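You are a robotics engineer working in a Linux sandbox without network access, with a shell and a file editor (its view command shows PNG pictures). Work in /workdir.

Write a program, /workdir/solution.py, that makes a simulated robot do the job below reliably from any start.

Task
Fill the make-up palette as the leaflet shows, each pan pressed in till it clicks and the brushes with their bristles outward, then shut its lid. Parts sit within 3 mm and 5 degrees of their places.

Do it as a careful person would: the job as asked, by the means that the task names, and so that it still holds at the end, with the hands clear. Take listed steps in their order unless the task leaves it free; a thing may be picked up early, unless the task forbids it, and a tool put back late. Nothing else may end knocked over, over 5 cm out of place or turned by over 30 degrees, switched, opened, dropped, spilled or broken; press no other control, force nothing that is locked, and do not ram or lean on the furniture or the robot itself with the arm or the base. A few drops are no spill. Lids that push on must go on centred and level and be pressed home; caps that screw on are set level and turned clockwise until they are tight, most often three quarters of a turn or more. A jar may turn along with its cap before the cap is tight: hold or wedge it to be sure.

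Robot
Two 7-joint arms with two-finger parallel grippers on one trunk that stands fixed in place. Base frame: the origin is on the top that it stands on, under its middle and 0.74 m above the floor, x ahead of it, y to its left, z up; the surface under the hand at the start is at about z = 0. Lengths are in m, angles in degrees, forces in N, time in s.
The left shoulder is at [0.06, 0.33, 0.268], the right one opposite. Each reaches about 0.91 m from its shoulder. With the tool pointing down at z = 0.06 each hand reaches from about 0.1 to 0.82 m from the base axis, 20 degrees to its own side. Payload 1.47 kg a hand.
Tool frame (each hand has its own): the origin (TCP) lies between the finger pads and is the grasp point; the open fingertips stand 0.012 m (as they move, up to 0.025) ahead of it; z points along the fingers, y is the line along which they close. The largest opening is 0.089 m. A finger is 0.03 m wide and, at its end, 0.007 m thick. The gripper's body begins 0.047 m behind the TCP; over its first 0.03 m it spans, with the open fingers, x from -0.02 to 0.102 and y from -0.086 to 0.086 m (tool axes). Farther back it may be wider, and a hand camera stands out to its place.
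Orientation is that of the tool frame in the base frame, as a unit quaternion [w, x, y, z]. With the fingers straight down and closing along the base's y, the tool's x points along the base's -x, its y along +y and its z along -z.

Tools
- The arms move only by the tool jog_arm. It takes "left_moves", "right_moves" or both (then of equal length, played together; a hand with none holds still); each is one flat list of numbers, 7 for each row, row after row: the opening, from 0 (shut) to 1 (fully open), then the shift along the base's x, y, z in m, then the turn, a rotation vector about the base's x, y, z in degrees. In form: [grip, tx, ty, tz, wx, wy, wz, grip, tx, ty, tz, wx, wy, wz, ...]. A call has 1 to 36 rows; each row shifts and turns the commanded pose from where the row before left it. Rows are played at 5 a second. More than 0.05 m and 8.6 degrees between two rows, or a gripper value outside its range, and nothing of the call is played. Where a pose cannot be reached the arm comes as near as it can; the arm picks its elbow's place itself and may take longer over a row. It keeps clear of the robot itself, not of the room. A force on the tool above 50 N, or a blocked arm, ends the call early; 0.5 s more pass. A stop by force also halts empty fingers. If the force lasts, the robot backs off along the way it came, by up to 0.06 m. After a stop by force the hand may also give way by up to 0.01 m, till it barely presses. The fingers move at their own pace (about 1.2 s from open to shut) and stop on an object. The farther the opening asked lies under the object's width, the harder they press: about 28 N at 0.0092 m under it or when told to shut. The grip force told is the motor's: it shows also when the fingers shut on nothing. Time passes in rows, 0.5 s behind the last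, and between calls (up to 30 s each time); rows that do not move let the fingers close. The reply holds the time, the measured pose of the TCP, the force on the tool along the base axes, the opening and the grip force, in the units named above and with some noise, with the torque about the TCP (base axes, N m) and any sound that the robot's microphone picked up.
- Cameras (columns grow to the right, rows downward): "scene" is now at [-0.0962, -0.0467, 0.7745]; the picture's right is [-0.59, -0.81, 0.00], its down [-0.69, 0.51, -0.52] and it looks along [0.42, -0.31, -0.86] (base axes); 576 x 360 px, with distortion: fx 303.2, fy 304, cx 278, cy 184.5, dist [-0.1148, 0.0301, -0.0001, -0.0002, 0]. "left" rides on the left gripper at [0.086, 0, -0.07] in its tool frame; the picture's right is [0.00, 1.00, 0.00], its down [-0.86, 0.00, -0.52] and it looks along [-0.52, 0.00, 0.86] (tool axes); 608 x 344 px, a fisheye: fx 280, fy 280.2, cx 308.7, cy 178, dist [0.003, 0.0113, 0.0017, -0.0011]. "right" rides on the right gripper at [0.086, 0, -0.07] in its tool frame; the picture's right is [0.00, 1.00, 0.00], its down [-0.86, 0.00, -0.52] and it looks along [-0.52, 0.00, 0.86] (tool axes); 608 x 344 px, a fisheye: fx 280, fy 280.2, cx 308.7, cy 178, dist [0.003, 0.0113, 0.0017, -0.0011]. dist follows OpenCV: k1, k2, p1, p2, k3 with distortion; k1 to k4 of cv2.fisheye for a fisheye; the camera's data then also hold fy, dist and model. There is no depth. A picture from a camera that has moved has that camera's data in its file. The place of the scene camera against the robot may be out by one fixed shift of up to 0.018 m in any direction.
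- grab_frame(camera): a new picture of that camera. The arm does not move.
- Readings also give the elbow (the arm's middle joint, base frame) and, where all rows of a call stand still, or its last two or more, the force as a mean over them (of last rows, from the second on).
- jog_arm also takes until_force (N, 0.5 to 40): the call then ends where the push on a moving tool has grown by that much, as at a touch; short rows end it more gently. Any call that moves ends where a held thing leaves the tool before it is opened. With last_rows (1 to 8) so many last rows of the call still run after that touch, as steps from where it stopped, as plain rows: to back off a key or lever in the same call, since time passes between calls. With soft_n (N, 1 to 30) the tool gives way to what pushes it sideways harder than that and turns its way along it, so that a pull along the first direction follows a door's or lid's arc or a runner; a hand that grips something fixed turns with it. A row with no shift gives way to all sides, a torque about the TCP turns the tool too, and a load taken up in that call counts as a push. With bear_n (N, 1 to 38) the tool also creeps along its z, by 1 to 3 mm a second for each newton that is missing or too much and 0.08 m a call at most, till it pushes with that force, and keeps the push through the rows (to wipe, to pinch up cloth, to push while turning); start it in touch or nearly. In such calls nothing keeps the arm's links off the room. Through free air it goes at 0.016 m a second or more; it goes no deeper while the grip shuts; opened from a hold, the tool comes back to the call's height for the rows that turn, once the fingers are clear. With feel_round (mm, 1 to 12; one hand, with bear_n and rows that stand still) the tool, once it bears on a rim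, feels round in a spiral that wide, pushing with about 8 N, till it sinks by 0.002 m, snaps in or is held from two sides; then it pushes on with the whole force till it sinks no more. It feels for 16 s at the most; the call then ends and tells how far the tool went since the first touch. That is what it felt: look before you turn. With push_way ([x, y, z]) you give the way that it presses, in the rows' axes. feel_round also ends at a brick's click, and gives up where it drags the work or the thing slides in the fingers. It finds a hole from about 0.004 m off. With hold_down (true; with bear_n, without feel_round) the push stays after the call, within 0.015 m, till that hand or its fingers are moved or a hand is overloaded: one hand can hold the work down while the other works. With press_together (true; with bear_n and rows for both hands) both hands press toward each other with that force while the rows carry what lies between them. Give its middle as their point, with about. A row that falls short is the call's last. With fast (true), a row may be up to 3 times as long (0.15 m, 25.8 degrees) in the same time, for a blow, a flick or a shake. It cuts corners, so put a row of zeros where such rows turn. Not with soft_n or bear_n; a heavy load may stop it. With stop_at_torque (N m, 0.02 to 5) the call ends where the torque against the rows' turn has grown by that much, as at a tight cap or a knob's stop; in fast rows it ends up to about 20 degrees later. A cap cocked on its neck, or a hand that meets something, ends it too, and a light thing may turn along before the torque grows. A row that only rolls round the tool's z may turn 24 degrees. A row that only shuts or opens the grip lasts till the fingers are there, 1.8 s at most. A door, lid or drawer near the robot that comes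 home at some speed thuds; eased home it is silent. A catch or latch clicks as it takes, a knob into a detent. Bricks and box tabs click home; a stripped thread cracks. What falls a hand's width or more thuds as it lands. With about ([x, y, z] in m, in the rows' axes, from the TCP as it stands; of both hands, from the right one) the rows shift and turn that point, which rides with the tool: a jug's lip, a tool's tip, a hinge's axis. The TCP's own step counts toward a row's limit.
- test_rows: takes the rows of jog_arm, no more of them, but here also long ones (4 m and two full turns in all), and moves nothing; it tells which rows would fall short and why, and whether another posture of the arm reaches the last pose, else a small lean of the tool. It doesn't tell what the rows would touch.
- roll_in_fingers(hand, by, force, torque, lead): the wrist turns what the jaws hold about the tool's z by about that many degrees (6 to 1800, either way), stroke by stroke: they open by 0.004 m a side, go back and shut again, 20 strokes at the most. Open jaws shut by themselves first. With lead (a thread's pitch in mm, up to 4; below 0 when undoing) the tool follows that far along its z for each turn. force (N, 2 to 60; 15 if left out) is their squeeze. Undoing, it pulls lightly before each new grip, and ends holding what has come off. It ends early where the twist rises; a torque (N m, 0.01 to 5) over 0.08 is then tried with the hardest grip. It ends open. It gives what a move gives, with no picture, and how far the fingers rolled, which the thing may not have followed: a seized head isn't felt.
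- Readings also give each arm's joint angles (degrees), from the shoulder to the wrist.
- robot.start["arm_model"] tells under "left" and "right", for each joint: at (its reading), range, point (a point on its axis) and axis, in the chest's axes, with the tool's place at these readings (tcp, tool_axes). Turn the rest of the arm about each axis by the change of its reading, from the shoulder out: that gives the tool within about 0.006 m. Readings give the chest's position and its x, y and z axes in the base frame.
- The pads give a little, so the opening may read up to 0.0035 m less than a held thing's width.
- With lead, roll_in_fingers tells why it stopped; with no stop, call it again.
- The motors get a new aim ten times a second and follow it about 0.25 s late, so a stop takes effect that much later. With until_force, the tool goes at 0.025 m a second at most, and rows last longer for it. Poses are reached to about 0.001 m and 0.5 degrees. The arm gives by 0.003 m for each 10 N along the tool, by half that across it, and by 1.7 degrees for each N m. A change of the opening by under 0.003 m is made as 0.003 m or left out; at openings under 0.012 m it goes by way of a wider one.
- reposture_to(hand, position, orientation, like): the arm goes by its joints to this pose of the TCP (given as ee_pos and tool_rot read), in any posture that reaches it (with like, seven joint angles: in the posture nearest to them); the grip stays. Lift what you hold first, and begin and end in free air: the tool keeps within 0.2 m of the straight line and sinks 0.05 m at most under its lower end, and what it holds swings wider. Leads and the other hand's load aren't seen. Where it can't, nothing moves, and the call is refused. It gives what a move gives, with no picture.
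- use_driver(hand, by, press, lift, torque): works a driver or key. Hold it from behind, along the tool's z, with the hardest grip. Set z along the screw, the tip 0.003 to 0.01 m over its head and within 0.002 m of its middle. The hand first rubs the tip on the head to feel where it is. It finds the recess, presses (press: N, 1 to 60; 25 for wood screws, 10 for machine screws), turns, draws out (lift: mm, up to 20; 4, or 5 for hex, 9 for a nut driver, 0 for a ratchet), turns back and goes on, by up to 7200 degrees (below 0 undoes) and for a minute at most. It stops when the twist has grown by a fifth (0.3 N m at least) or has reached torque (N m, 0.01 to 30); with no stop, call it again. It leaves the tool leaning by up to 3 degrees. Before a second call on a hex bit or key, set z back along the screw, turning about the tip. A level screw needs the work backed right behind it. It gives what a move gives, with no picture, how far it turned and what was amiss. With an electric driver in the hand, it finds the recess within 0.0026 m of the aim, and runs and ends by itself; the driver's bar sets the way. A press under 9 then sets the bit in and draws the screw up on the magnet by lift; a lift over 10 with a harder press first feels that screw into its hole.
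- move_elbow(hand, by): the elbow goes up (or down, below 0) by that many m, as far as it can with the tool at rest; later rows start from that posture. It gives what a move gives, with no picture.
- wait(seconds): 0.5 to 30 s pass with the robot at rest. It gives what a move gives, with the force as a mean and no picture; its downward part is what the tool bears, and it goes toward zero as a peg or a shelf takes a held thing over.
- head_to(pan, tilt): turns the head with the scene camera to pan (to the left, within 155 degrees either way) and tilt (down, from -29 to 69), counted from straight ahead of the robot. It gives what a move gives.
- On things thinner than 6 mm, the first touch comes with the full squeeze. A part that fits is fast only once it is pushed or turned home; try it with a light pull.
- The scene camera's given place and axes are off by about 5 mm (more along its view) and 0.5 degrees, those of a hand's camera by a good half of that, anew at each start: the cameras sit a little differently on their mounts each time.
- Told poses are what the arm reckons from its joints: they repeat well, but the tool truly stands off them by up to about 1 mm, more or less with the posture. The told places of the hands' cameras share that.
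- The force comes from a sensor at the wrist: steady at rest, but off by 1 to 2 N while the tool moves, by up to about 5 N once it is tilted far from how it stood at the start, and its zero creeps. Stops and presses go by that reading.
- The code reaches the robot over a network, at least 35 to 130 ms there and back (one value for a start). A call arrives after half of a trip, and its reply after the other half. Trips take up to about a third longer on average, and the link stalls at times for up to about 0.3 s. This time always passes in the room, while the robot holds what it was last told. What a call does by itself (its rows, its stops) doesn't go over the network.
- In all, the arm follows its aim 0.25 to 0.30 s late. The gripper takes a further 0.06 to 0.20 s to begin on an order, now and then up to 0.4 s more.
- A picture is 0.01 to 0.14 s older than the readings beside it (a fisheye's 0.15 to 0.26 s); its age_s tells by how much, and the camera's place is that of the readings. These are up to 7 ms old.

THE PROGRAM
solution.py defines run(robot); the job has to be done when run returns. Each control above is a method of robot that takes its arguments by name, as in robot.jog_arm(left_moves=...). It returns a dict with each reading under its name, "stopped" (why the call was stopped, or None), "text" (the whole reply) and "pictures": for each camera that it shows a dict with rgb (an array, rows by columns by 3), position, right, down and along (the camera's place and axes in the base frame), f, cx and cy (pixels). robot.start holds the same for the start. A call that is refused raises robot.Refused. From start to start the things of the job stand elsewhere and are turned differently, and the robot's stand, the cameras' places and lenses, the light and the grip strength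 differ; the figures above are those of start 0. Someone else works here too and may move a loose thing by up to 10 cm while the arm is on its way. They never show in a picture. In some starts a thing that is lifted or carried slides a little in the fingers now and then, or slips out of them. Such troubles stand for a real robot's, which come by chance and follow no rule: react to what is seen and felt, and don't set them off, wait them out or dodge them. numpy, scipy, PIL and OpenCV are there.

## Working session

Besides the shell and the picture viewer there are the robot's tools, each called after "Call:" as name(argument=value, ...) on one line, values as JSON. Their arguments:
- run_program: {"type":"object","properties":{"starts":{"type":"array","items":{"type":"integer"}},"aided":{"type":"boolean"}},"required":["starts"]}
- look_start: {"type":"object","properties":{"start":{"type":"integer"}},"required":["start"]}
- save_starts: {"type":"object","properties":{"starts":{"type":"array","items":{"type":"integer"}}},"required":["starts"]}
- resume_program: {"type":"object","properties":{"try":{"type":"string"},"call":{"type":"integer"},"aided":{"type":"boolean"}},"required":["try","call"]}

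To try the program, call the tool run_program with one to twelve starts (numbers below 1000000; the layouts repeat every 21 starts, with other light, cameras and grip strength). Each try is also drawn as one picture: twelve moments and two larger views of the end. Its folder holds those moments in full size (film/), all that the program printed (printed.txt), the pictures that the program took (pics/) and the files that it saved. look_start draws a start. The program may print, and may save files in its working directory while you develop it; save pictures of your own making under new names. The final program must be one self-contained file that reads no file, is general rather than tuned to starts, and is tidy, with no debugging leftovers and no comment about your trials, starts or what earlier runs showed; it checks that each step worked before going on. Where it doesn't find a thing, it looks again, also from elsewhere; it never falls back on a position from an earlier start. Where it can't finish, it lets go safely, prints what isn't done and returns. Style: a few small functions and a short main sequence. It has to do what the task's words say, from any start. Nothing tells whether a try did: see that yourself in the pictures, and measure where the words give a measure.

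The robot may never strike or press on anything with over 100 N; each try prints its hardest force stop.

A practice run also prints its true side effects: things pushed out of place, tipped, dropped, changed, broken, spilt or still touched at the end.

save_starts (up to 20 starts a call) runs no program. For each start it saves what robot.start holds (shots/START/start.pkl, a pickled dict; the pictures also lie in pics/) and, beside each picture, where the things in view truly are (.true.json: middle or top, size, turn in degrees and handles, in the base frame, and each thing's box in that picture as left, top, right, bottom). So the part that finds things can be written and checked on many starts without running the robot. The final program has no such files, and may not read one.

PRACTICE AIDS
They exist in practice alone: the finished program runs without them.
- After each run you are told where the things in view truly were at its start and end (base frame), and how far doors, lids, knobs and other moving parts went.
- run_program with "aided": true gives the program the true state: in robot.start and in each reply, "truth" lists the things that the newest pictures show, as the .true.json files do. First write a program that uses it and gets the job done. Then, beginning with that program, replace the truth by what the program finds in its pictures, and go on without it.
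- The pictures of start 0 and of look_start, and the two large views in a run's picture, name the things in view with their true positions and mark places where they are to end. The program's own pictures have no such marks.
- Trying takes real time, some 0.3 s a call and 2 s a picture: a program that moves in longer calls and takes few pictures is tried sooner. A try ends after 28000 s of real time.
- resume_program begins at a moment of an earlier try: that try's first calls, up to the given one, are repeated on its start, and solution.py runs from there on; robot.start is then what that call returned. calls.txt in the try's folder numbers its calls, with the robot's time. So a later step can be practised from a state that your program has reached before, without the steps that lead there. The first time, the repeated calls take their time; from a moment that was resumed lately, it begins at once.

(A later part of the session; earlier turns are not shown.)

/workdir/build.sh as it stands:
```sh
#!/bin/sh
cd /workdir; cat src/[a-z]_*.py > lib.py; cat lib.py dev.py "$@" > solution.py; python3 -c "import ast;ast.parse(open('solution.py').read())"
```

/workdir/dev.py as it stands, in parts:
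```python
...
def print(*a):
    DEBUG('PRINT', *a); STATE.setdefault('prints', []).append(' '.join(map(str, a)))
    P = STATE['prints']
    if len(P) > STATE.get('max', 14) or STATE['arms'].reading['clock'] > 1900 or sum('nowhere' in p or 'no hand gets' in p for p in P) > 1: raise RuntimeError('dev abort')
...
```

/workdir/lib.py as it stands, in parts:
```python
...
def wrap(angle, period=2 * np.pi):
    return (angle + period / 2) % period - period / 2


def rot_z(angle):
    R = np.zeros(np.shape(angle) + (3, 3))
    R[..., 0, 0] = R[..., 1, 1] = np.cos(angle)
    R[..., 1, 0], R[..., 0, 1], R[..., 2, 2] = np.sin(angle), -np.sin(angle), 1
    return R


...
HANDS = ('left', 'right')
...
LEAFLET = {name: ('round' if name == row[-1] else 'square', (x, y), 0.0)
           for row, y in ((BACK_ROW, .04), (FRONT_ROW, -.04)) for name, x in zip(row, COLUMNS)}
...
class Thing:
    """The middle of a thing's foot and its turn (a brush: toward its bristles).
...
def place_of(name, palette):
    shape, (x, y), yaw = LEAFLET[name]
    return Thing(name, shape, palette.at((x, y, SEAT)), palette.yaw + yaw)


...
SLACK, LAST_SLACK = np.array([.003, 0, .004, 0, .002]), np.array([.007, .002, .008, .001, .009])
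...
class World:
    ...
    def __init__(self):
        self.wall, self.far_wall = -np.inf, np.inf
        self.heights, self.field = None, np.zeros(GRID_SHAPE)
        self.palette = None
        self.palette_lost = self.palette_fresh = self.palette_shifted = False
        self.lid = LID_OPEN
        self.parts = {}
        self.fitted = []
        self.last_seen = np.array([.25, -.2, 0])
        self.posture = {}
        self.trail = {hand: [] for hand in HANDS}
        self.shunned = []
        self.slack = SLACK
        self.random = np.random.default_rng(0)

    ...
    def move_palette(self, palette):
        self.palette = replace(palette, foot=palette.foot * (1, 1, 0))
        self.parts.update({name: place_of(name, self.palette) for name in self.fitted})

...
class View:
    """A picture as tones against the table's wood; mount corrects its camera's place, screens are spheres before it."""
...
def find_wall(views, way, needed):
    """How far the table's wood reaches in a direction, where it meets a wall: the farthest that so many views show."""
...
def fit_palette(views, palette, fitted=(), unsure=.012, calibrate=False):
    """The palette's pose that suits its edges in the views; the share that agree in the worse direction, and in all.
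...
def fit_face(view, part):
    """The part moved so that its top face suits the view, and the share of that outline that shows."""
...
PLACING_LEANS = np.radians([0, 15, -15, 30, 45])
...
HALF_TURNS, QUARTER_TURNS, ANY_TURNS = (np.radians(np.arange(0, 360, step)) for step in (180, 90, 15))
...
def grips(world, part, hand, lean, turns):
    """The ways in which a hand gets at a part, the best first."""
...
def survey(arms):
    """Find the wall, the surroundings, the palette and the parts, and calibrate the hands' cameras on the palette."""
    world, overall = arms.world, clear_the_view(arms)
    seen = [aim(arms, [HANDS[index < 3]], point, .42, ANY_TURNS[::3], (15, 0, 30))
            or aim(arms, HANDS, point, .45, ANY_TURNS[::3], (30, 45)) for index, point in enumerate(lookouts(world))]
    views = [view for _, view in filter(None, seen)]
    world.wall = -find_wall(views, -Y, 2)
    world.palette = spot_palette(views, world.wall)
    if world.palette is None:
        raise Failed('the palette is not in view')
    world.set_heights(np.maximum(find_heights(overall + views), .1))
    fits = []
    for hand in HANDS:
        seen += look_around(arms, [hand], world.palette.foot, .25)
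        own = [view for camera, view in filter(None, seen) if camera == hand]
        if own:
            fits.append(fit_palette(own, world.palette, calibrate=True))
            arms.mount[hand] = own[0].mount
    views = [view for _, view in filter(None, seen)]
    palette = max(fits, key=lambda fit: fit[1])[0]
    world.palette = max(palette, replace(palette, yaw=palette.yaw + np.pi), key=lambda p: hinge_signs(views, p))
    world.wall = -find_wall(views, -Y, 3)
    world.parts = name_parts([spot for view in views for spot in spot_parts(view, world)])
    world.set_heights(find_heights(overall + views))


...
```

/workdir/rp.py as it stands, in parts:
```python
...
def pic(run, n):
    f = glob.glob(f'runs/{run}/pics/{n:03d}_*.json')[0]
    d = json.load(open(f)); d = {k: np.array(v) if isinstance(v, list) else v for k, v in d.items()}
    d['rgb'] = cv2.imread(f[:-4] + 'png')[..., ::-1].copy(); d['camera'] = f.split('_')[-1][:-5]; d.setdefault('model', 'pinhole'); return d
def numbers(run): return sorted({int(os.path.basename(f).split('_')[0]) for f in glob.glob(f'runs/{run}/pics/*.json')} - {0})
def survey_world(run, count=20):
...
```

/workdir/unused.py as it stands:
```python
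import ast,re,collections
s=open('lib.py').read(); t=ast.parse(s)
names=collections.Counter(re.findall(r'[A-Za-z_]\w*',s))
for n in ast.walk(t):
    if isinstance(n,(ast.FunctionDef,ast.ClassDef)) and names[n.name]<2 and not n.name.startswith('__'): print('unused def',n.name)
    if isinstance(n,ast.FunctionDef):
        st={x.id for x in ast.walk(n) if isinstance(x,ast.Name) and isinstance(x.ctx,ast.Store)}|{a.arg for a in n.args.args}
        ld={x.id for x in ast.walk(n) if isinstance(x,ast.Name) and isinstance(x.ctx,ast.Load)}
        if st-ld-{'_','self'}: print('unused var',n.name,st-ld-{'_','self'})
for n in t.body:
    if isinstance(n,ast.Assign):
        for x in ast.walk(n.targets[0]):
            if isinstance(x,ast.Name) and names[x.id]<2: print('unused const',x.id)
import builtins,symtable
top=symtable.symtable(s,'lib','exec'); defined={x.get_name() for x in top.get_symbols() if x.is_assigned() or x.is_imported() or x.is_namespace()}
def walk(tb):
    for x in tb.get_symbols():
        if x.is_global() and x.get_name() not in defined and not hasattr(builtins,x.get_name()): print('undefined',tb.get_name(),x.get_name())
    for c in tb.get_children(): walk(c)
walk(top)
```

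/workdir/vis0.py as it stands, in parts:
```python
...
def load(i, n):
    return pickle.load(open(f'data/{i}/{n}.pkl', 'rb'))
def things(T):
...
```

```bash
cd /workdir; cat > t96.py <<'E'
# brush places in the palette's frame, from the last aided pictures' truth
from vis0 import *
for run in sorted(glob.glob('runs/03[5-9]*')+glob.glob('runs/040*')):
    F=sorted(glob.glob(run+'/p[0-9]*.pkl'))
    if not F: continue
    for f in F[::-1][:4]:
        p,r,t,w=pickle.load(open(f,'rb'))
        T=things(t or [])
        if all(k in T for k in ('palette','pink brush','white brush')) and 'white brush' in w['fitted']:
            P=T['palette']; pans=[n for n in T if n in LEAFLET and 'brush' not in n]
            off=np.mean([(T[n].foot-place_of(n,P).foot)@rot_z(P.yaw) for n in pans],0)
            print(run[5:],[((T[n].foot-P.foot)@rot_z(P.yaw)*1e3)[:2].round(1).tolist() for n in ('pink brush','white brush')],(off*1e3).round(1)); break
E
python3 t96.py
```

```text
035_start21 [[-58.5, 0.1], [55.4, -0.7]] [-0.4  0.2  0. ]
035_start23 [[-58.0, -1.0], [58.0, -0.0]] [0.  0.3 0. ]
035_start24 [[-58.0, -1.0], [57.0, -0.0]] [ 0.3 -0.4  0. ]
035_start26 [[-57.6, -0.8], [58.2, -1.1]] [-0.3 -0.4  0. ]
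035_start28 [[-58.1, 0.1], [56.1, -0.9]] [-0.2 -0.1  0. ]
035_start31 [[-56.6, -0.1], [56.3, -1.9]] [ 0.4 -0.5  0. ]
036_start32 [[-55.9, -0.3], [58.0, 0.9]] [0.6 0.3 0. ]
036_start33 [[-57.1, -1.0], [58.0, -0.0]] [0.3 0.2 0. ]
036_start34 [[-58.5, -0.9], [56.3, -0.9]] [-0.4 -0.4  0. ]
036_start37 [[-57.8, -1.9], [56.3, 0.3]] [-0.2 -0.5  0. ]
036_start39 [[-58.2, -0.9], [58.1, -0.1]] [-0.1 -0.2  0. ]
036_start40 [[-58.8, -1.3], [56.1, -0.3]] [-0.4  0.4  0. ]
039_start35 [[-58.0, 0.0], [58.0, -1.0]] [0.3 0.2 0. ]
039_start36 [[-57.7, -1.0], [57.1, -1.1]] [-0.3  0.   0. ]
039_start38 [[-59.1, 0.9], [57.1, -1.0]] [-0.4  0.1  0. ]
039_start41 [[-56.7, -0.1], [56.6, -0.9]] [0.1 0.1 0. ]
039_start51 [[-57.0, -1.0], [58.0, 1.0]] [-0.  0.  0.]
040_start44 [[-58.1, -1.0], [56.0, 0.0]] [-0.2  0.3  0. ]
040_start45 [[-56.0, -1.0], [56.0, -0.0]] [-0.   0.1  0. ]
040_start47 [[-57.9, -0.9], [56.3, -0.7]] [-0.3  0.2  0. ]
040_start49 [[-56.1, -0.1], [57.1, -1.0]] [-0.3  0.1  0. ]
040_start62 [[-57.9, -1.0], [56.7, 0.1]] [ 0.2 -0.   0. ]
040_start64 [[-56.6, -0.5], [56.0, -0.7]] [-0.7  0.4  0. ]
```

```bash
cd /workdir; cat > t97.py <<'E'
from rp import *
ends={46:(.252,-.38,-86),48:(.293,-.282,-90),50:(.224,-.14,-83),52:(.234,-.16,-85),53:(.309,-.203,9),54:(.268,-.174,-89),
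      55:(.281,-.198,-83),58:(.294,-.348,160),60:(.253,-.186,-89),61:(.311,-.177,-100),63:(.295,-.269,-82),56:(.277,-.125,-89)}
pans=[n for n in LEAFLET if 'brush' not in n]
for s,(x,y,a) in ends.items():
    run=os.path.basename(glob.glob(f'runs/04[12]_start{s}')[0]); P0=Thing('p','palette',np.array([x,y,0]),np.radians(a))
    out=[]
    for n in numbers(run)[-4:]:
        v=View(pic(run,n)); P,worst,al=fit_palette([v],P0,pans,.003)
        if al<.6: continue
        def loc(name):
            part,share=fit_face(v,place_of(name,P)); part,share=fit_face(v,part)
            return ((part.foot-P.foot)@rot_z(P.yaw))[:2]*1e3,np.degrees(wrap(part.yaw-place_of(name,P).yaw))
        d=np.array([loc(k)[0]-np.array(LEAFLET[k][1])*1e3 for k in pans]); off=np.median(d,0)
        out.append(np.r_[loc('pink brush')[0]-off,loc('white brush')[0]-off,np.linalg.norm(d-off,axis=1).max()])
    print(s,len(out),np.median(out,0).round(1),np.std(out,0).round(1))
E
python3 t97.py
```

```text
46 4 [-57.8   0.2  56.7  -0.8   0.8] [0.1 0.3 0.2 0.3 1. ]
48 4 [-56.5  -0.2  57.5  -0.8   0.9] [0.1 0.4 0.4 0.1 0.5]
50 4 [-56.8  -0.6  58.1  -0.9   1.1] [0.1 0.4 0.1 0.2 0.6]
52 4 [-57.5  -0.7  55.8  -0.4   1.2] [0.2 0.3 0.1 0.3 0.7]
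53 4 [-56.1   0.7  56.   -0.1   1.3] [0.2 0.2 0.2 0.3 1.5]
54 4 [-57.3  -0.8  57.9   0.8   1.1] [0.1 0.3 0.2 0.3 0.4]
55 4 [-56.9  -0.5  57.4  -0.5   1. ] [0.1 0.3 0.2 0.2 1.2]
58 4 [-57.2   0.4  58.3   0.9   2.2] [0.2 0.5 0.1 0.2 0.9]
60 4 [-56.1  -0.6  58.2  -0.5   1.2] [0.2 0.4 0.2 0.2 0.5]
61 4 [-56.2  -0.9  57.   -0.4   1.3] [0.1 0.2 0.3 0.3 0.8]
63 4 [-57.7  -0.4  57.1  -0.7   1.1] [0.2 0.3 0.2 0.2 0.6]
56 4 [-56.3  -0.7  58.2  -0.8   0.8] [0.2 0.3 0.1 0.3 0.5]
```

Call:
look_start(start=52)

```text
clock: 0.0
left_ee_pos: [0.4522, 0.0979, 0.2613]
left_tool_rot: [0.0, 0.001, 1.0, 0.001]
left_force: [0.0, 0.0, 0.0]
left_moment: [0.0, 0.0, 0.0]
left_width: 0.0889
left_gripper_force: 0.0
left_joint angles: [27.4, -3.8, 3.2, 115.6, 0.2, 68.1, -149.6]
left_elbow: [0.0879, 0.3119, 0.5639]
right_ee_pos: [0.3871, -0.2995, 0.3096]
right_tool_rot: [0.0, 0.001, 1.0, 0.001]
right_force: [0.0, 0.0, 0.0]
right_moment: [0.0, 0.0, 0.0]
right_width: 0.0889
right_gripper_force: 0.0
right_joint angles: [-47.5, -40.5, 38.1, 129.7, 23.8, 84.7, 161.1]
right_elbow: [-0.0239, -0.191, 0.518]
chest position: [0.0, -0.0001, 0.2678]
chest axes: [[1.0, 0.0, 0.0], [0.0, 1.0, 0.0], [0.0, 0.0, 1.0]]
head pan, tilt: [-15.3, 68.8]
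pictures: runs/043_start52/pics/000_scene.png, runs/043_start52/pics/000_right.png, runs/043_start52/pics/000_left.png
```

```bash
cd /workdir; python3 - <<'E'
s=open('src/c_world.py').read()
s=s.replace("        self.last_seen = np.array([.25, -.2, 0])\n","        self.last_seen = None\n")
open('src/c_world.py','w').write(s)
s=open('src/h_job.py').read()
s=s.replace("""    world.wall = -find_wall(views, -Y, 3)
    world.parts =""","""    world.wall, world.last_seen = -find_wall(views, -Y, 3), world.palette.foot
    world.parts =""")
open('src/h_job.py','w').write(s)
E
./build.sh; cp lib.py solution.py; cp lib.py final_v3.py; diff final_v2.py final_v3.py; python3 unused.py; grep -n "last_seen" solution.py; grep -n "#" solution.py | cut -c1-150; grep -n "open(\|pickle\|truth\|DEBUG" solution.py
```

```text
284c284
<         self.last_seen = np.array([.25, -.2, 0])
---
>         self.last_seen = None
1448c1448
<     world.wall = -find_wall(views, -Y, 3)
---
>     world.wall, world.last_seen = -find_wall(views, -Y, 3), world.palette.foot
284:        self.last_seen = None
298:        self.last_seen = part.foot
502:            self.world.last_seen, self.retreat[take.hand] = p, [(p + .015 * Z - .02 * R[:, 2], R)]
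1448:    world.wall, world.last_seen = -find_wall(views, -Y, 3), world.palette.foot
1481:    world, lines, last = arms.world, [], arms.world.last_seen
58:# ---------------------------------------------------------------- the robot's build
69:# With its upper arm farther from upright than this, the robot may take another posture than the one asked.
202:# ---------------------------------------------------------------- the work
213:# The leaflet, in its order: each part's shape, place and turn in the palette's frame (y toward the hinge).
264:# How far the arm sweeps for a radian of each joint.
266:# The room wanted on the way from wall, table, surroundings, work and robot, and the room that will do.
268:# How much of the margin from each of these may be given up: at need, and where there is no other way at all.
454:# ---------------------------------------------------------------- moving
457:# An arm that presses down gives way outward, by this share of its reach for each metre that it is told to go on.
629:# ---------------------------------------------------------------- pictures
633:# Logarithms of red, green and blue to lightness, saturation and hue; the wood's grain leaves the hue alone.
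721:# ---------------------------------------------------------------- finding the palette
862:# ---------------------------------------------------------------- finding the parts
871:# The face of one colour on top of each shape: its size, its middle along the part, and how much of its box it fills.
875:# A misfit that rules a part out, and how much better bare tin has to suit a pan for it to count as flipped.
1086:# ---------------------------------------------------------------- choosing how to take hold
1091:# Ways to carry: steps back along the fingers, the lift beyond that, and the bulge away from the arm's base.
1370:# ---------------------------------------------------------------- looking about
1505:# ---------------------------------------------------------------- handling the parts
1702:# ---------------------------------------------------------------- the lid
1756:# ---------------------------------------------------------------- the job
```

Call:
run_program(starts=[72,57,59,83,85,68])

```text
start 72: the program ran to its end; ended at 1287 s after 698 calls; force stops 0; side effects: none; picture: runs/044_start72/film.png
truly, at the start (base frame, m): make-up palette middle [0.325, -0.204, 0.007], turned 175.0 degrees; pink eye brush middle [0.32, 0.014, 0.005], turned -83.0 degrees; white eye brush middle [0.137, -0.4, 0.005], turned 2.0 degrees; champagne eye shadow pan middle [0.257, -0.549, 0.006], turned 59.0 degrees; gilt eye shadow pan middle [0.246, 0.132, 0.006], turned -34.0 degrees; copper eye shadow pan middle [0.148, -0.246, 0.006], turned -134.0 degrees; cocoa eye shadow pan middle [0.493, 0.077, 0.006], turned 68.0 degrees; plum eye shadow pan middle [0.165, 0.002, 0.006], turned -146.0 degrees; frost eye shadow pan middle [0.349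, -0.394, 0.006], turned -70.0 degrees; slate eye shadow pan middle [0.265, -0.02, 0.006], turned 123.0 degrees; moss eye shadow pan middle [0.392, -0.449, 0.006], turned -74.0 degrees; lagoon eye shadow pan middle [0.182, -0.318, 0.006], turned 160.0 degrees; navy eye shadow pan middle [0.421, -0.079, 0.006], turned 26.0 degrees; petal blush pan middle [0.426, -0.323, 0.006], turned 175.0 degrees; poppy blush pan middle [0.187, -0.077, 0.006], turned 151.0 degrees; make-up palette lid middle [0.314, -0.334, 0.052], turned to 140.0 degrees (shut 0.0, open 140.0)
truly, at the end (base frame, m): make-up palette middle [0.351, -0.212, 0.007], turned 177.0 degrees; pink eye brush middle [0.407, -0.214, 0.013], turned -3.0 degrees; white eye brush middle [0.293, -0.209, 0.013], turned 177.0 degrees; champagne eye shadow pan middle [0.447, -0.256, 0.014], turned 87.0 degrees; gilt eye shadow pan middle [0.412, -0.255, 0.014], turned -2.0 degrees; copper eye shadow pan middle [0.376, -0.253, 0.014], turned 177.0 degrees; cocoa eye shadow pan middle [0.341, -0.251, 0.014], turned 87.0 degrees; plum eye shadow pan middle [0.305, -0.25, 0.014], turned 87.0 degrees; frost eye shadow pan middle [0.451, -0.176, 0.014], turned -93.0 degrees; slate eye shadow pan middle [0.415, -0.175, 0.014], turned 177.0 degrees; moss eye shadow pan middle [0.38, -0.173, 0.014], turned -3.0 degrees; lagoon eye shadow pan middle [0.344, -0.171, 0.014], turned 87.0 degrees; navy eye shadow pan middle [0.309, -0.17, 0.014], turned -3.0 degrees; petal blush pan middle [0.258, -0.247, 0.014], turned 83.0 degrees; poppy blush pan middle [0.262, -0.168, 0.014], turned 119.0 degrees; violet tester lipstick middle [0.221, 0.756, 0.043], turned -90.0 degrees
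truly, parts that move: make-up palette lid turns from 0 (shut) to 140 (open) degrees: 140 at the start, -0 to 140 on the way, -0 at the end
the fingers did not get hold of petal
The palette is filled and shut.

start 57: the program ran to its end; ended at 901 s after 495 calls; force stops 0; side effects: none; picture: runs/044_start57/film.png
truly, at the start (base frame, m): make-up palette middle [0.285, -0.089, 0.007], turned -103.0 degrees; pink eye brush middle [0.225, 0.122, 0.005], turned -106.0 degrees; white eye brush middle [0.352, -0.307, 0.005], turned -74.0 degrees; champagne eye shadow pan middle [0.225, -0.275, 0.006], turned 168.0 degrees; gilt eye shadow pan middle [0.426, -0.009, 0.006], turned 158.0 degrees; copper eye shadow pan middle [0.433, -0.304, 0.006], turned 163.0 degrees; cocoa eye shadow pan middle [0.071, 0.101, 0.006], turned 111.0 degrees; plum eye shadow pan middle [0.113, 0.244, 0.006], turned -116.0 degrees; frost eye shadow pan middle [0.443, -0.376, 0.006], turned -63.0 degrees; slate eye shadow pan middle [0.168, 0.1, 0.006], turned -61.0 degrees; moss eye shadow pan middle [0.26, -0.368, 0.006], turned 77.0 degrees; lagoon eye shadow pan middle [0.293, -0.285, 0.006], turned 101.0 degrees; navy eye shadow pan middle [0.332, 0.104, 0.006], turned 108.0 degrees; petal blush pan middle [0.135, -0.238, 0.006], turned 17.0 degrees; poppy blush pan middle [0.502, 0.139, 0.006], turned -56.0 degrees; make-up palette lid middle [0.412, -0.118, 0.052], turned to 140.0 degrees (shut 0.0, open 140.0)
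truly, at the end (base frame, m): make-up palette middle [0.298, -0.098, 0.007], turned -100.0 degrees; pink eye brush middle [0.307, -0.043, 0.013], turned 80.0 degrees; white eye brush middle [0.288, -0.153, 0.013], turned -100.0 degrees; champagne eye shadow pan middle [0.354, -0.008, 0.014], turned -100.0 degrees; gilt eye shadow pan middle [0.348, -0.043, 0.014], turned 170.0 degrees; copper eye shadow pan middle [0.342, -0.078, 0.014], turned -10.0 degrees; cocoa eye shadow pan middle [0.336, -0.113, 0.014], turned 80.0 degrees; plum eye shadow pan middle [0.33, -0.148, 0.014], turned -100.0 degrees; frost eye shadow pan middle [0.275, 0.006, 0.014], turned 80.0 degrees; slate eye shadow pan middle [0.269, -0.029, 0.014], turned -10.0 degrees; moss eye shadow pan middle [0.263, -0.064, 0.014], turned -100.0 degrees; lagoon eye shadow pan middle [0.257, -0.099, 0.014], turned 170.0 degrees; navy eye shadow pan middle [0.251, -0.134, 0.014], turned 80.0 degrees; petal blush pan middle [0.322, -0.194, 0.014], turned 36.0 degrees; poppy blush pan middle [0.243, -0.18, 0.014], turned -81.0 degrees; lipstick stand plinth middle [0.381, 0.647, 0.01], turned -90.0 degrees
truly, parts that move: make-up palette lid turns from 0 (shut) to 140 (open) degrees: 140 at the start, -0 to 140 on the way, -0 at the end
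The palette is filled and shut.

start 59: the program ran to its end; ended at 2177 s after 882 calls; force stops 0; side effects: none; picture: runs/044_start59/film.png
truly, at the start (base frame, m): make-up palette middle [0.221, -0.395, 0.007], turned -92.0 degrees; pink eye brush middle [0.314, -0.092, 0.005], turned 73.0 degrees; white eye brush middle [0.226, -0.613, 0.005], turned -39.0 degrees; champagne eye shadow pan middle [0.046, -0.517, 0.006], turned -46.0 degrees; gilt eye shadow pan middle [0.212, -0.104, 0.006], turned -6.0 degrees; copper eye shadow pan middle [0.329, -0.655, 0.006], turned -62.0 degrees; cocoa eye shadow pan middle [0.302, -0.217, 0.006], turned -71.0 degrees; plum eye shadow pan middle [0.383, -0.258, 0.006], turned -90.0 degrees; frost eye shadow pan middle [0.358, -0.505, 0.006], turned 4.0 degrees; slate eye shadow pan middle [0.405, -0.12, 0.006], turned -15.0 degrees; moss eye shadow pan middle [0.113, -0.664, 0.006], turned -15.0 degrees; lagoon eye shadow pan middle [0.194, -0.695, 0.006], turned 107.0 degrees; navy eye shadow pan middle [0.408, -0.186, 0.006], turned 79.0 degrees; petal blush pan middle [0.402, -0.652, 0.006], turned 174.0 degrees; poppy blush pan middle [0.133, -0.192, 0.006], turned 165.0 degrees; header card middle [0.401, 0.075, 0.104], turned -90.0 degrees
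truly, at the end (base frame, m): make-up palette middle [0.225, -0.411, 0.007], turned -91.0 degrees; pink eye brush middle [0.225, -0.355, 0.013], turned 89.0 degrees; white eye brush middle [0.223, -0.468, 0.013], turned -91.0 degrees; champagne eye shadow pan middle [0.266, -0.314, 0.014], turned 89.0 degrees; gilt eye shadow pan middle [0.266, -0.349, 0.014], turned -1.0 degrees; copper eye shadow pan middle [0.265, -0.385, 0.014], turned -1.0 degrees; cocoa eye shadow pan middle [0.265, -0.42, 0.014], turned -91.0 degrees; plum eye shadow pan middle [0.264, -0.456, 0.014], turned 179.0 degrees; frost eye shadow pan middle [0.186, -0.313, 0.014], turned 89.0 degrees; slate eye shadow pan middle [0.3, -0.143, 0.006], turned 89.0 degrees; navy eye shadow pan middle [0.184, -0.455, 0.014], turned -1.0 degrees; petal blush pan middle [0.263, -0.503, 0.014], turned -127.0 degrees; poppy blush pan middle [0.183, -0.502, 0.014], turned 46.0 degrees; sand tester lipstick middle [0.221, 0.608, 0.043], turned -90.0 degrees; ruby tester lipstick middle [0.273, 0.608, 0.043], turned -90.0 degrees; violet tester lipstick middle [0.221, 0.556, 0.043], turned -90.0 degrees
truly, parts that move: make-up palette lid turns from 0 (shut) to 140 (open) degrees: 140 at the start, 86.7 to 140 on the way, 140 at the end
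copper does not meet its well
the right arm found no way
the way of the right arm is not clear
white brush is not where it was
Not done: slate, shutting the lid.

start 83: the program ran to its end; ended at 1189 s after 600 calls; force stops 0; side effects: none; picture: runs/044_start83/film.png
truly, at the start (base frame, m): make-up palette middle [0.277, -0.132, 0.007], turned -81.0 degrees; pink eye brush middle [0.404, 0.106, 0.005], turned 143.0 degrees; white eye brush middle [0.204, -0.289, 0.005], turned 174.0 degrees; champagne eye shadow pan middle [0.11, -0.158, 0.006], turned 105.0 degrees; gilt eye shadow pan middle [0.02, 0.123, 0.006], turned 82.0 degrees; copper eye shadow pan middle [0.364, -0.453, 0.006], turned 8.0 degrees; cocoa eye shadow pan middle [0.196, 0.238, 0.006], turned -45.0 degrees; plum eye shadow pan middle [0.123, -0.045, 0.006], turned 116.0 degrees; frost eye shadow pan middle [0.171, -0.393, 0.006], turned -50.0 degrees; slate eye shadow pan middle [0.12, 0.175, 0.006], turned -176.0 degrees; moss eye shadow pan middle [0.103, -0.407, 0.006], turned -34.0 degrees; lagoon eye shadow pan middle [0.093, -0.235, 0.006], turned 123.0 degrees; navy eye shadow pan middle [0.083, 0.044, 0.006], turned 115.0 degrees; petal blush pan middle [0.304, -0.374, 0.006], turned -83.0 degrees; poppy blush pan middle [0.214, 0.103, 0.006], turned -89.0 degrees; make-up palette lid middle [0.405, -0.112, 0.052], turned to 140.0 degrees (shut 0.0, open 140.0)
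truly, at the end (base frame, m): make-up palette middle [0.287, -0.137, 0.007], turned -80.0 degrees; pink eye brush middle [0.277, -0.083, 0.013], turned 100.0 degrees; white eye brush middle [0.296, -0.194, 0.013], turned -80.0 degrees; champagne eye shadow pan middle [0.31, -0.034, 0.014], turned 100.0 degrees; gilt eye shadow pan middle [0.316, -0.069, 0.014], turned 10.0 degrees; copper eye shadow pan middle [0.322, -0.104, 0.014], turned -80.0 degrees; cocoa eye shadow pan middle [0.328, -0.139, 0.014], turned 100.0 degrees; plum eye shadow pan middle [0.334, -0.174, 0.014], turned -170.0 degrees; frost eye shadow pan middle [0.231, -0.047, 0.014], turned 100.0 degrees; slate eye shadow pan middle [0.237, -0.082, 0.014], turned 10.0 degrees; moss eye shadow pan middle [0.243, -0.117, 0.014], turned -80.0 degrees; lagoon eye shadow pan middle [0.249, -0.152, 0.014], turned -170.0 degrees; navy eye shadow pan middle [0.255, -0.187, 0.014], turned -170.0 degrees; petal blush pan middle [0.342, -0.22, 0.014], turned -44.0 degrees; poppy blush pan middle [0.263, -0.234, 0.014], turned -106.0 degrees; lipstick stand plinth middle [0.381, 0.647, 0.01], turned -90.0 degrees
truly, parts that move: make-up palette lid turns from 0 (shut) to 140 (open) degrees: 140 at the start, -0 to 140 on the way, -0 at the end
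the way of the right arm is not clear
the right arm found no way
the right arm found no way
The palette is filled and shut.

start 85: the program ran to its end; ended at 1073 s after 557 calls; force stops 0; side effects: none; picture: runs/044_start85/film.png
truly, at the start (base frame, m): make-up palette middle [0.278, -0.069, 0.007], turned -108.0 degrees; pink eye brush middle [0.233, 0.13, 0.005], turned 169.0 degrees; white eye brush middle [0.273, -0.375, 0.005], turned 6.0 degrees; champagne eye shadow pan middle [0.173, -0.247, 0.006], turned -168.0 degrees; gilt eye shadow pan middle [0.221, 0.218, 0.006], turned -13.0 degrees; copper eye shadow pan middle [0.442, -0.268, 0.006], turned -40.0 degrees; cocoa eye shadow pan middle [0.049, 0.195, 0.006], turned -109.0 degrees; plum eye shadow pan middle [0.3, 0.231, 0.006], turned -43.0 degrees; frost eye shadow pan middle [0.042, -0.244, 0.006], turned 26.0 degrees; slate eye shadow pan middle [0.402, 0.131, 0.006], turned 61.0 degrees; moss eye shadow pan middle [0.389, -0.241, 0.006], turned -4.0 degrees; lagoon eye shadow pan middle [0.319, -0.449, 0.006], turned 176.0 degrees; navy eye shadow pan middle [0.114, 0.171, 0.006], turned 15.0 degrees; petal blush pan middle [0.278, -0.258, 0.006], turned 158.0 degrees; poppy blush pan middle [0.089, -0.035, 0.006], turned -8.0 degrees; leaflet middle [0.554, -0.003, 0.133], turned -88.0 degrees
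truly, at the end (base frame, m): make-up palette middle [0.281, -0.08, 0.007], turned -107.0 degrees; pink eye brush middle [0.297, -0.026, 0.013], turned 73.0 degrees; white eye brush middle [0.263, -0.135, 0.013], turned -107.0 degrees; champagne eye shadow pan middle [0.348, 0.002, 0.014], turned 73.0 degrees; gilt eye shadow pan middle [0.338, -0.032, 0.014], turned 73.0 degrees; copper eye shadow pan middle [0.327, -0.066, 0.014], turned 73.0 degrees; cocoa eye shadow pan middle [0.317, -0.1, 0.014], turned -17.0 degrees; plum eye shadow pan middle [0.306, -0.134, 0.014], turned -107.0 degrees; frost eye shadow pan middle [0.271, 0.026, 0.014], turned 73.0 degrees; slate eye shadow pan middle [0.261, -0.008, 0.014], turned -17.0 degrees; moss eye shadow pan middle [0.251, -0.042, 0.014], turned 73.0 degrees; lagoon eye shadow pan middle [0.24, -0.076, 0.014], turned -107.0 degrees; navy eye shadow pan middle [0.23, -0.11, 0.014], turned -107.0 degrees; petal blush pan middle [0.293, -0.179, 0.014], turned -174.0 degrees; poppy blush pan middle [0.216, -0.155, 0.014], turned 8.0 degrees; grey tier bar middle [0.255, 0.65, 0.009], turned -90.0 degrees
truly, parts that move: make-up palette lid turns from 0 (shut) to 140 (open) degrees: 140 at the start, -0 to 140 on the way, -0 at the end
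the right arm found no way
the right arm found no way
the right arm found no way
the fingers did not get hold of lagoon
poppy slipped out
The palette is filled and shut.

start 68: the program ran to its end; ended at 1205 s after 676 calls; force stops 0; side effects: none; picture: runs/044_start68/film.png
truly, at the start (base frame, m): make-up palette middle [0.265, -0.439, 0.007], turned -105.0 degrees; pink eye brush middle [0.315, -0.081, 0.005], turned 24.0 degrees; white eye brush middle [0.086, -0.561, 0.005], turned -87.0 degrees; champagne eye shadow pan middle [0.259, -0.749, 0.006], turned -128.0 degrees; gilt eye shadow pan middle [0.298, -0.269, 0.006], turned 109.0 degrees; copper eye shadow pan middle [0.024, -0.633, 0.006], turned -53.0 degrees; cocoa eye shadow pan middle [0.483, -0.11, 0.006], turned -156.0 degrees; plum eye shadow pan middle [0.146, -0.26, 0.006], turned 85.0 degrees; frost eye shadow pan middle [0.398, -0.654, 0.006], turned 170.0 degrees; slate eye shadow pan middle [0.207, -0.212, 0.006], turned -158.0 degrees; moss eye shadow pan middle [-0.005, -0.515, 0.006], turned -12.0 degrees; lagoon eye shadow pan middle [0.34, -0.62, 0.006], turned -109.0 degrees; navy eye shadow pan middle [0.111, -0.078, 0.006], turned 89.0 degrees; petal blush pan middle [0.095, -0.687, 0.006], turned 109.0 degrees; poppy blush pan middle [0.327, -0.182, 0.006], turned 110.0 degrees; header card middle [0.401, 0.075, 0.104], turned -90.0 degrees
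truly, at the end (base frame, m): make-up palette middle [0.282, -0.416, 0.007], turned -109.0 degrees; pink eye brush middle [0.3, -0.361, 0.013], turned 71.0 degrees; white eye brush middle [0.263, -0.47, 0.013], turned -109.0 degrees; champagne eye shadow pan middle [0.351, -0.336, 0.014], turned -109.0 degrees; gilt eye shadow pan middle [0.34, -0.369, 0.014], turned 71.0 degrees; copper eye shadow pan middle [0.329, -0.403, 0.014], turned -19.0 degrees; cocoa eye shadow pan middle [0.317, -0.436, 0.014], turned 161.0 degrees; plum eye shadow pan middle [0.306, -0.47, 0.014], turned -19.0 degrees; frost eye shadow pan middle [0.275, -0.31, 0.014], turned 71.0 degrees; slate eye shadow pan middle [0.264, -0.344, 0.014], turned 162.0 degrees; moss eye shadow pan middle [0.253, -0.377, 0.014], turned 71.0 degrees; lagoon eye shadow pan middle [0.241, -0.411, 0.014], turned 162.0 degrees; navy eye shadow pan middle [0.23, -0.445, 0.014], turned -19.0 degrees; petal blush pan middle [0.291, -0.515, 0.014], turned 174.0 degrees; lipstick rack middle [0.299, 0.608, 0.008], turned -90.0 degrees; cocoa tester lipstick middle [0.377, 0.556, 0.043], turned -90.0 degrees
truly, parts that move: make-up palette lid turns from 0 (shut) to 140 (open) degrees: 140 at the start, -0 to 140 on the way, -0 at the end
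champagne slipped out
cocoa slipped out
plum slipped out
petal slipped out
the fingers did not get hold of lagoon
The palette is filled and shut.
```

View /workdir/runs/044_start59/film.png

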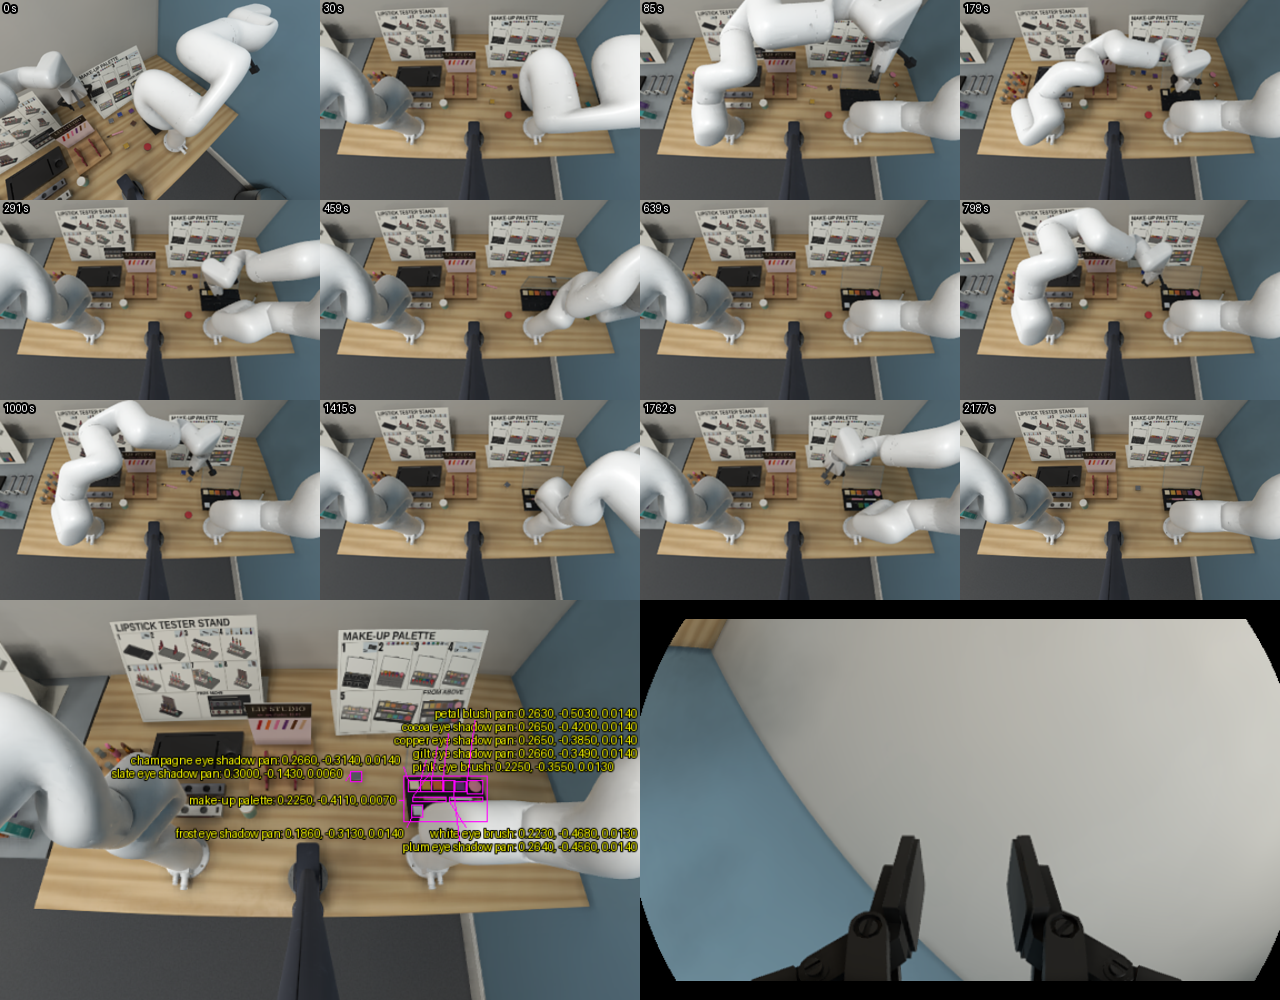

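```bash
cd /workdir; cat > t98.py <<'E'
from rp import *
run=sys.argv[1]
calls={int(l.split()[0]):float(l.split()[1]) for l in open(f'runs/{run}/calls.txt') if l[0].isdigit()}
out=[]
for n in numbers(run)[20:]:
    p=pic(run,n); c=p['position']+p['along']*0
    v=View(p); R=v.told; d=R@np.array([0,-np.sin(.05),np.cos(.05)])
    hit=c-p['along']*c[2]/p['along'][2]
    out.append(f"{n}{p['camera'][0]}({hit[0]:.2f},{hit[1]:.2f})z{c[2]:.2f}")
print(' '.join(out))
E
python3 t98.py 044_start59; head -3 runs/044_start59/calls.txt; ls -d runs/*_start17 runs/*_start38; python3 sm.py 039_start38
```

```text
127l(0.21,-0.09)z0.17 134l(0.26,-0.35)z0.12 144l(0.26,-0.32)z0.16 153r(0.29,-0.68)z0.15 160r(0.26,-0.37)z0.10 167r(0.26,-0.37)z0.10 178r(0.29,-0.68)z0.15 183r(0.28,-0.37)z0.28 186r(0.16,-0.43)z0.28 190r(0.33,-0.66)z0.20 197r(0.26,-0.41)z0.16 207r(0.26,-0.38)z0.21 213r(0.30,-0.23)z0.20 219r(0.26,-0.38)z0.15 229r(0.26,-0.41)z0.20 236r(0.38,-0.26)z0.20 245r(0.24,-0.19)z0.21 249r(0.21,-0.21)z0.15 255r(0.26,-0.43)z0.10 265r(0.26,-0.39)z0.16 269r(0.42,-0.64)z0.17 276r(0.26,-0.50)z0.12 284r(0.26,-0.47)z0.18 288r(0.28,-0.37)z0.28 291r(0.16,-0.37)z0.28 306r(0.28,-0.37)z0.28 309r(0.16,-0.37)z0.28 315r(0.36,-0.50)z0.20 324r(0.22,-0.12)z0.21 340r(0.28,-0.38)z0.28 343r(0.16,-0.37)z0.28 352l(0.19,-0.10)z0.15 358l(0.18,-0.30)z0.10 367l(0.14,-0.30)z0.16 381r(0.29,-0.37)z0.28 384r(0.17,-0.37)z0.28 393l(0.42,-0.12)z0.17 402l(0.20,-0.06)z0.17 406l(0.20,-0.06)z0.17 415l(0.24,-0.12)z0.17 418l(0.24,-0.12)z0.17 428l(0.28,-0.10)z0.17 431l(0.28,-0.10)z0.17 441l(0.24,-0.12)z0.18 444l(0.24,-0.12)z0.17 454l(0.34,-0.19)z0.17 457l(0.34,-0.20)z0.17 467l(0.38,-0.21)z0.17 470l(0.38,-0.22)z0.17 479l(0.34,-0.19)z0.17 483l(0.34,-0.20)z0.17 492l(0.37,-0.21)z0.17 495l(0.38,-0.22)z0.17 505l(0.33,-0.19)z0.17 508l(0.34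,-0.19)z0.17 517l(0.37,-0.21)z0.17 521l(0.38,-0.22)z0.17 530l(0.33,-0.19)z0.18 533l(0.34,-0.19)z0.17 542l(0.23,-0.11)z0.17 546l(0.24,-0.11)z0.17 555l(0.33,-0.19)z0.17 558l(0.34,-0.19)z0.17 567l(0.37,-0.21)z0.17 571l(0.37,-0.21)z0.17 580l(0.33,-0.19)z0.18 589r(0.12,-0.67)z0.20 592r(0.12,-0.67)z0.20 598r(0.18,-0.33)z0.17 606r(0.18,-0.36)z0.21 612r(0.18,-0.70)z0.20 619r(0.18,-0.36)z0.17 628r(0.18,-0.40)z0.21 634r(0.43,-0.19)z0.17 644r(0.42,-0.63)z0.17 647r(0.44,-0.62)z0.21 653r(0.18,-0.42)z0.16 661r(0.18,-0.45)z0.21 666r(0.13,-0.20)z0.20 672r(0.18,-0.46)z0.16 682r(0.18,-0.49)z0.21 689r(0.32,-0.09)z0.21 695r(0.22,-0.32)z0.16 705r(0.22,-0.35)z0.21 711r(0.19,-0.59)z0.15 715r(0.28,-0.59)z0.25 719r(0.17,-0.59)z0.25 722r(0.20,-0.68)z0.29 726r(0.26,-0.56)z0.29 729r(0.25,-0.68)z0.20 736r(0.22,-0.44)z0.15 746r(0.22,-0.48)z0.20 751r(0.34,-0.22)z0.17 760r(0.33,-0.18)z0.17 763r(0.33,-0.18)z0.17 772r(0.31,-0.14)z0.17 776r(0.31,-0.14)z0.17 785r(0.35,-0.22)z0.17 788r(0.35,-0.22)z0.17 797r(0.33,-0.18)z0.17 801r(0.33,-0.18)z0.17 810r(0.31,-0.14)z0.17 813r(0.31,-0.14)z0.17 822r(0.35,-0.22)z0.17 826r(0.35,-0.22)z0.17 835r(0.33,-0.18)z0.17 838r(0.33,-0.18)z0.17 847r(0.31,-0.14)z0.17 850r(0.31,-0.14)z0.17 860r(0.35,-0.14)z0.18 863r(0.35,-0.14)z0.18 872r(0.31,-0.16)z0.17 875r(0.31,-0.16)z0.18 884r(0.35,-0.14)z0.17 888r(0.35,-0.14)z0.17 897r(0.35,-0.22)z0.17 900r(0.35,-0.22)z0.18 909r(0.33,-0.18)z0.17 912r(0.33,-0.18)z0.17 921r(0.31,-0.14)z0.17 925r(0.31,-0.14)z0.18 934r(0.36,-0.13)z0.17 937r(0.36,-0.13)z0.17 946r(0.32,-0.15)z0.17
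1 1.5 s head_to
2 2.7 s wait
3 2.7 s grab_frame
runs/005_start17
runs/006_start17
runs/007_start17
runs/008_start17
runs/012_start17
runs/019_start17
runs/025_start17
runs/030_start17
runs/033_start17
runs/039_start38

108 champagne R30 90 1.7 t4.1 p-1.2/1
147 gilt L0 180 1.1 t1.3 p-0.7/1
185 copper R-15 180 2.8 t1.3 p-1.0/1
225 cocoa R15 0 1.8 !fingers did not get hold of cocoa T0 note found cocoa square err [-0.4 0.6 0. ] 0.8
256 cocoa L15 180 1.7 t3.9 p-0.9/1 P(-0.2 -15. 0.2 0.08) P(-1.1 -5.5 0.3 0.42) lid is 140 [140.0]
316 plum None lid to 86 lid is 88 [87.8]
352 plum None note aside plum right 0 0.8 [ 0.3 -0.58 0. ] lid to 140 lid is 140 [139.9]
408 plum R15 0 2.0 t1.1 p-0.8/1
435 petal R0 0 1.1 t1.6 p-0.7/1
463 frost None lid to 86 lid is 140 [140.0] lid is 88 [87.9]
531 frost None note aside frost right 0 1.0 [ 0.22 -0.12 0. ] lid to 140 lid is 140 [140.0]
595 frost L-15 270 1.8 t1.5 p-0.8/1
633 slate None note drag palette right [ 0.02 -0.00 0. ] X lid is 140 [140.0]
680 slate L45 180 3.6 t5.0 p-1.7/1
728 moss R45 0 3.6 t1.3 p-1.4/1
767 lagoon R45 0 3.7 t3.4 p-1.4/1
814 navy None note aside navy right -15 1.4 [ 0.22 -0.12 0. ]
846 navy R30 0 2.3 t1.3 p-1.1/1
878 poppy R30 0 1.9 t1.5 p-0.9/1
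913 pink brush L0 0 2.1 t0.2 p-0.3/0 p-0.2/0
955 white brush R-15 180 1.9 t1.3 p-0.8/0 p-0.6/0 lid to 90 lid is 140 [140.0] lid is 91 [90.7] shut ok !The palette is filled and shut.
```

```bash
cd /workdir; cat > t99.py <<'E'
from rp import *
run='044_start59'
W,mount=survey_world(run); print(W.palette.foot.round(3),np.degrees(W.palette.yaw).round(1),W.wall)
W.trail={h:[] for h in HANDS}
names=list(LEAFLET); P=W.palette
for n,k in ((144,2),(207,3),(229,4),(265,5),(284,6),(288,6),(291,6),(306,6),(340,6),(367,7),(381,7),(384,7),(606,7)):
    p=pic(run,n); v=View(p,mount[p['camera']]); P1,a,b=fit_palette([v],P,names[:k],.008); P1,a,b=fit_palette([v],P1,names[:k],.002)
    print(n,P1.foot.round(3),np.degrees(P1.yaw).round(1),round(a,2),round(b,2))
    if a>.5: P=replace(P1,foot=P1.foot*(1,1,0))
    if n==384: P384=P
W.fitted=names[:7]; W.move_palette(P384)
pickle.dump(W,open('w59.pkl','wb'))
for dx in (0,.005,.01,.02,.03):
  for slack in (SLACK,LAST_SLACK):
    W.slack=slack; W.move_palette(replace(P384,foot=P384.foot+dx*X)); place=place_of('slate',W.palette)
    print(dx,slack[0],[(h[0],round(np.degrees(l)),round(np.degrees(g.turn)),round(g.cost,1)) for l in (*PLACING_LEANS,*np.radians([-30,55])) for h in HANDS for g in grips(W,place,h,l,QUARTER_TURNS)])
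E
python3 t99.py
```

```text
[ 0.222 -0.398  0.   ] 267.8 -0.784
144 [ 0.223 -0.395  0.   ] 268.6 0.8 0.86
207 [ 0.223 -0.394  0.   ] 269.4 0.83 0.85
229 [ 0.223 -0.394  0.   ] 269.0 0.79 0.82
265 [ 0.224 -0.399  0.   ] 269.5 0.7 0.86
284 [ 0.223 -0.398  0.   ] 269.2 0.73 0.73
288 [ 0.223 -0.399 -0.   ] 269.4 0.73 0.86
291 [ 0.223 -0.398  0.   ] 269.3 0.75 0.86
306 [ 0.221 -0.401 -0.   ] 268.6 0.77 0.87
340 [ 0.224 -0.403  0.   ] 268.5 0.7 0.84
367 [ 0.227 -0.4   -0.   ] 268.9 0.8 0.84
381 [ 0.223 -0.403 -0.   ] 268.6 0.81 0.88
384 [ 0.224 -0.402  0.   ] 268.5 0.73 0.85
606 [ 0.224 -0.404 -0.001] 268.1 0.7 0.77
0 0.003 []
0 0.007 []
0.005 0.003 []
0.005 0.007 []
0.01 0.003 []
0.01 0.007 [('r', 45, 0, np.float64(7.3)), ('r', 55, 0, np.float64(6.1))]
0.02 0.003 [('r', 45, 0, np.float64(3.6)), ('r', 55, 0, np.float64(3.9)), ('r', 55, 180, np.float64(4.5))]
0.02 0.007 [('r', 30, 0, np.float64(7.7)), ('r', 30, 180, np.float64(9.7)), ('l', 45, 180, np.float64(5.1)), ('r', 45, 0, np.float64(3.6)), ('r', 45, 180, np.float64(5.0)), ('r', -30, 180, np.float64(7.8)), ('r', -30, 0, np.float64(10.0)), ('l', 55, 180, np.float64(4.5)), ('r', 55, 0, np.float64(3.9)), ('r', 55, 180, np.float64(4.5))]
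0.03 0.003 [('r', 15, 0, np.float64(5.8)), ('r', -15, 180, np.float64(5.9)), ('l', 30, 180, np.float64(2.7)), ('r', 30, 0, np.float64(5.3)), ('r', 30, 180, np.float64(5.9)), ('l', 45, 180, np.float64(2.7)), ('r', 45, 0, np.float64(3.3)), ('r', 45, 180, np.float64(3.4)), ('l', -30, 0, np.float64(3.0)), ('r', -30, 180, np.float64(5.4)), ('r', -30, 0, np.float64(6.1)), ('l', 55, 180, np.float64(3.1)), ('r', 55, 0, np.float64(3.7)), ('r', 55, 180, np.float64(3.9))]
0.03 0.007 [('l', 0, 180, np.float64(4.8)), ('r', 0, 180, np.float64(6.9)), ('r', 0, 0, np.float64(6.9)), ('l', 15, 180, np.float64(3.9)), ('r', 15, 0, np.float64(5.8)), ('r', 15, 180, np.float64(6.3)), ('l', -15, 0, np.float64(4.8)), ('r', -15, 180, np.float64(5.9)), ('r', -15, 0, np.float64(6.3)), ('l', 30, 180, np.float64(2.7)), ('r', 30, 0, np.float64(5.3)), ('r', 30, 180, np.float64(5.9)), ('l', 45, 180, np.float64(2.7)), ('r', 45, 0, np.float64(3.3)), ('r', 45, 180, np.float64(3.4)), ('l', -30, 0, np.float64(3.0)), ('r', -30, 180, np.float64(5.4)), ('r', -30, 0, np.float64(6.1)), ('l', 55, 180, np.float64(3.1)), ('r', 55, 0, np.float64(3.7)), ('r', 55, 180, np.float64(3.9))]
```

```bash
cd /workdir; sed -n '343,362p' runs/044_start59/calls.txt | tr '\n' ';'; echo; for f in $(grep -l "note drag palette" runs/0[34]*/log.txt); do echo $f; grep -B3 -A40 "note drag palette" $f | grep "palette\|feel\|'step'" | head -8 | cut -c1-175; done
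```

```text
343 645.2 s reposture_to;344 646.5 s reposture_to;345 647.7 s wait;346 647.7 s grab_frame;347 651.6 s jog_arm;348 652.8 s jog_arm;349 656.0 s jog_arm;350 656.8 s jog_arm;351 659.7 s jog_arm;352 661.4 s jog_arm;353 662.8 s jog_arm;354 663.9 s wait;355 664.0 s grab_frame;356 680.5 s reposture_to;357 681.6 s wait;358 681.7 s grab_frame;359 685.7 s jog_arm;360 686.9 s jog_arm;361 688.7 s jog_arm;362 689.5 s jog_arm;
runs/033_start17/log.txt
 500.8 palette [ 2.267e-01 -3.894e-01 -1.000e-04] 267.35 err [ 0.7  0.6 -0.1] 0.3 all 0.88 share 0.88
 500.8 note drag palette right [ 0.028 -0.01  -0.   ] [ 0.  0. -1.]
 519.0   jog right 3 None {'step': 0.002, 'until_force': 3} p [0.2349, -0.3919, 0.0374] off [0.6 0.1 6. ] F [-0.3, 0.7, 1.0] w 0.0 {'stopped': "stopped in row 11 (right hand):
 522.0   jog right 2 None {'step': 0.003} p [0.2626, -0.4022, 0.037] off [ 0.1 -0.1  2.6] F [-1.2, 0.7, 9.4] w 0.0 
 540.4 palette [ 0.2532 -0.3996 -0.0004] 266.46 err [ 0.2  0.4 -0.4] 0.5 all 0.89 share 0.90
 540.4 palette [ 0.2532 -0.3996 -0.0004] 266.46 err [ 0.2  0.4 -0.4] 0.5 all 0.89 share 0.89
 570.5 palette [ 0.2525 -0.4003  0.001 ] 266.15 err [-0.5 -0.3  1. ] 0.1 all 0.76 share 0.74
 573.1   jog left 3 None {'step': 0.002, 'until_force': 4} p [0.2166, -0.3345, 0.0458] off [-0.2  0.1 10. ] F [0.2, -1.2, -0.1] w 0.0301 {'stopped': "stopped in row 10 (left h
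runs/039_start38/log.txt
 633.5 palette [ 2.151e-01 -3.747e-01  3.000e-04] 267.3 err [1.1 1.3 0.3] 0.3 all 0.84 share 0.84
 633.5 note drag palette right [ 0.029 -0.008  0.   ]
 659.9   jog right 3 None {'step': 0.002, 'until_force': 3} p [0.2181, -0.3696, 0.0404] off [-0.2 -0.6  5.7] F [0.3, -0.2, 1.7] w 0.0 {'stopped': "stopped in row 11 (right han
 659.9 feel drag -0.5
 663.0   jog right 2 None {'step': 0.003} p [0.2476, -0.3783, 0.0401] off [ 0.5 -1.   2.7] F [-0.4, 0.4, 9.5] w 0.0 
 680.7 palette [ 2.425e-01 -3.836e-01 -1.000e-04] 266.76 err [-1.5  0.4 -0.1] -0.2 all 0.85 share 0.85
 680.7 palette [ 2.425e-01 -3.836e-01 -1.000e-04] 266.76 err [-1.5  0.4 -0.1] -0.2 all 0.85 share 0.85
```

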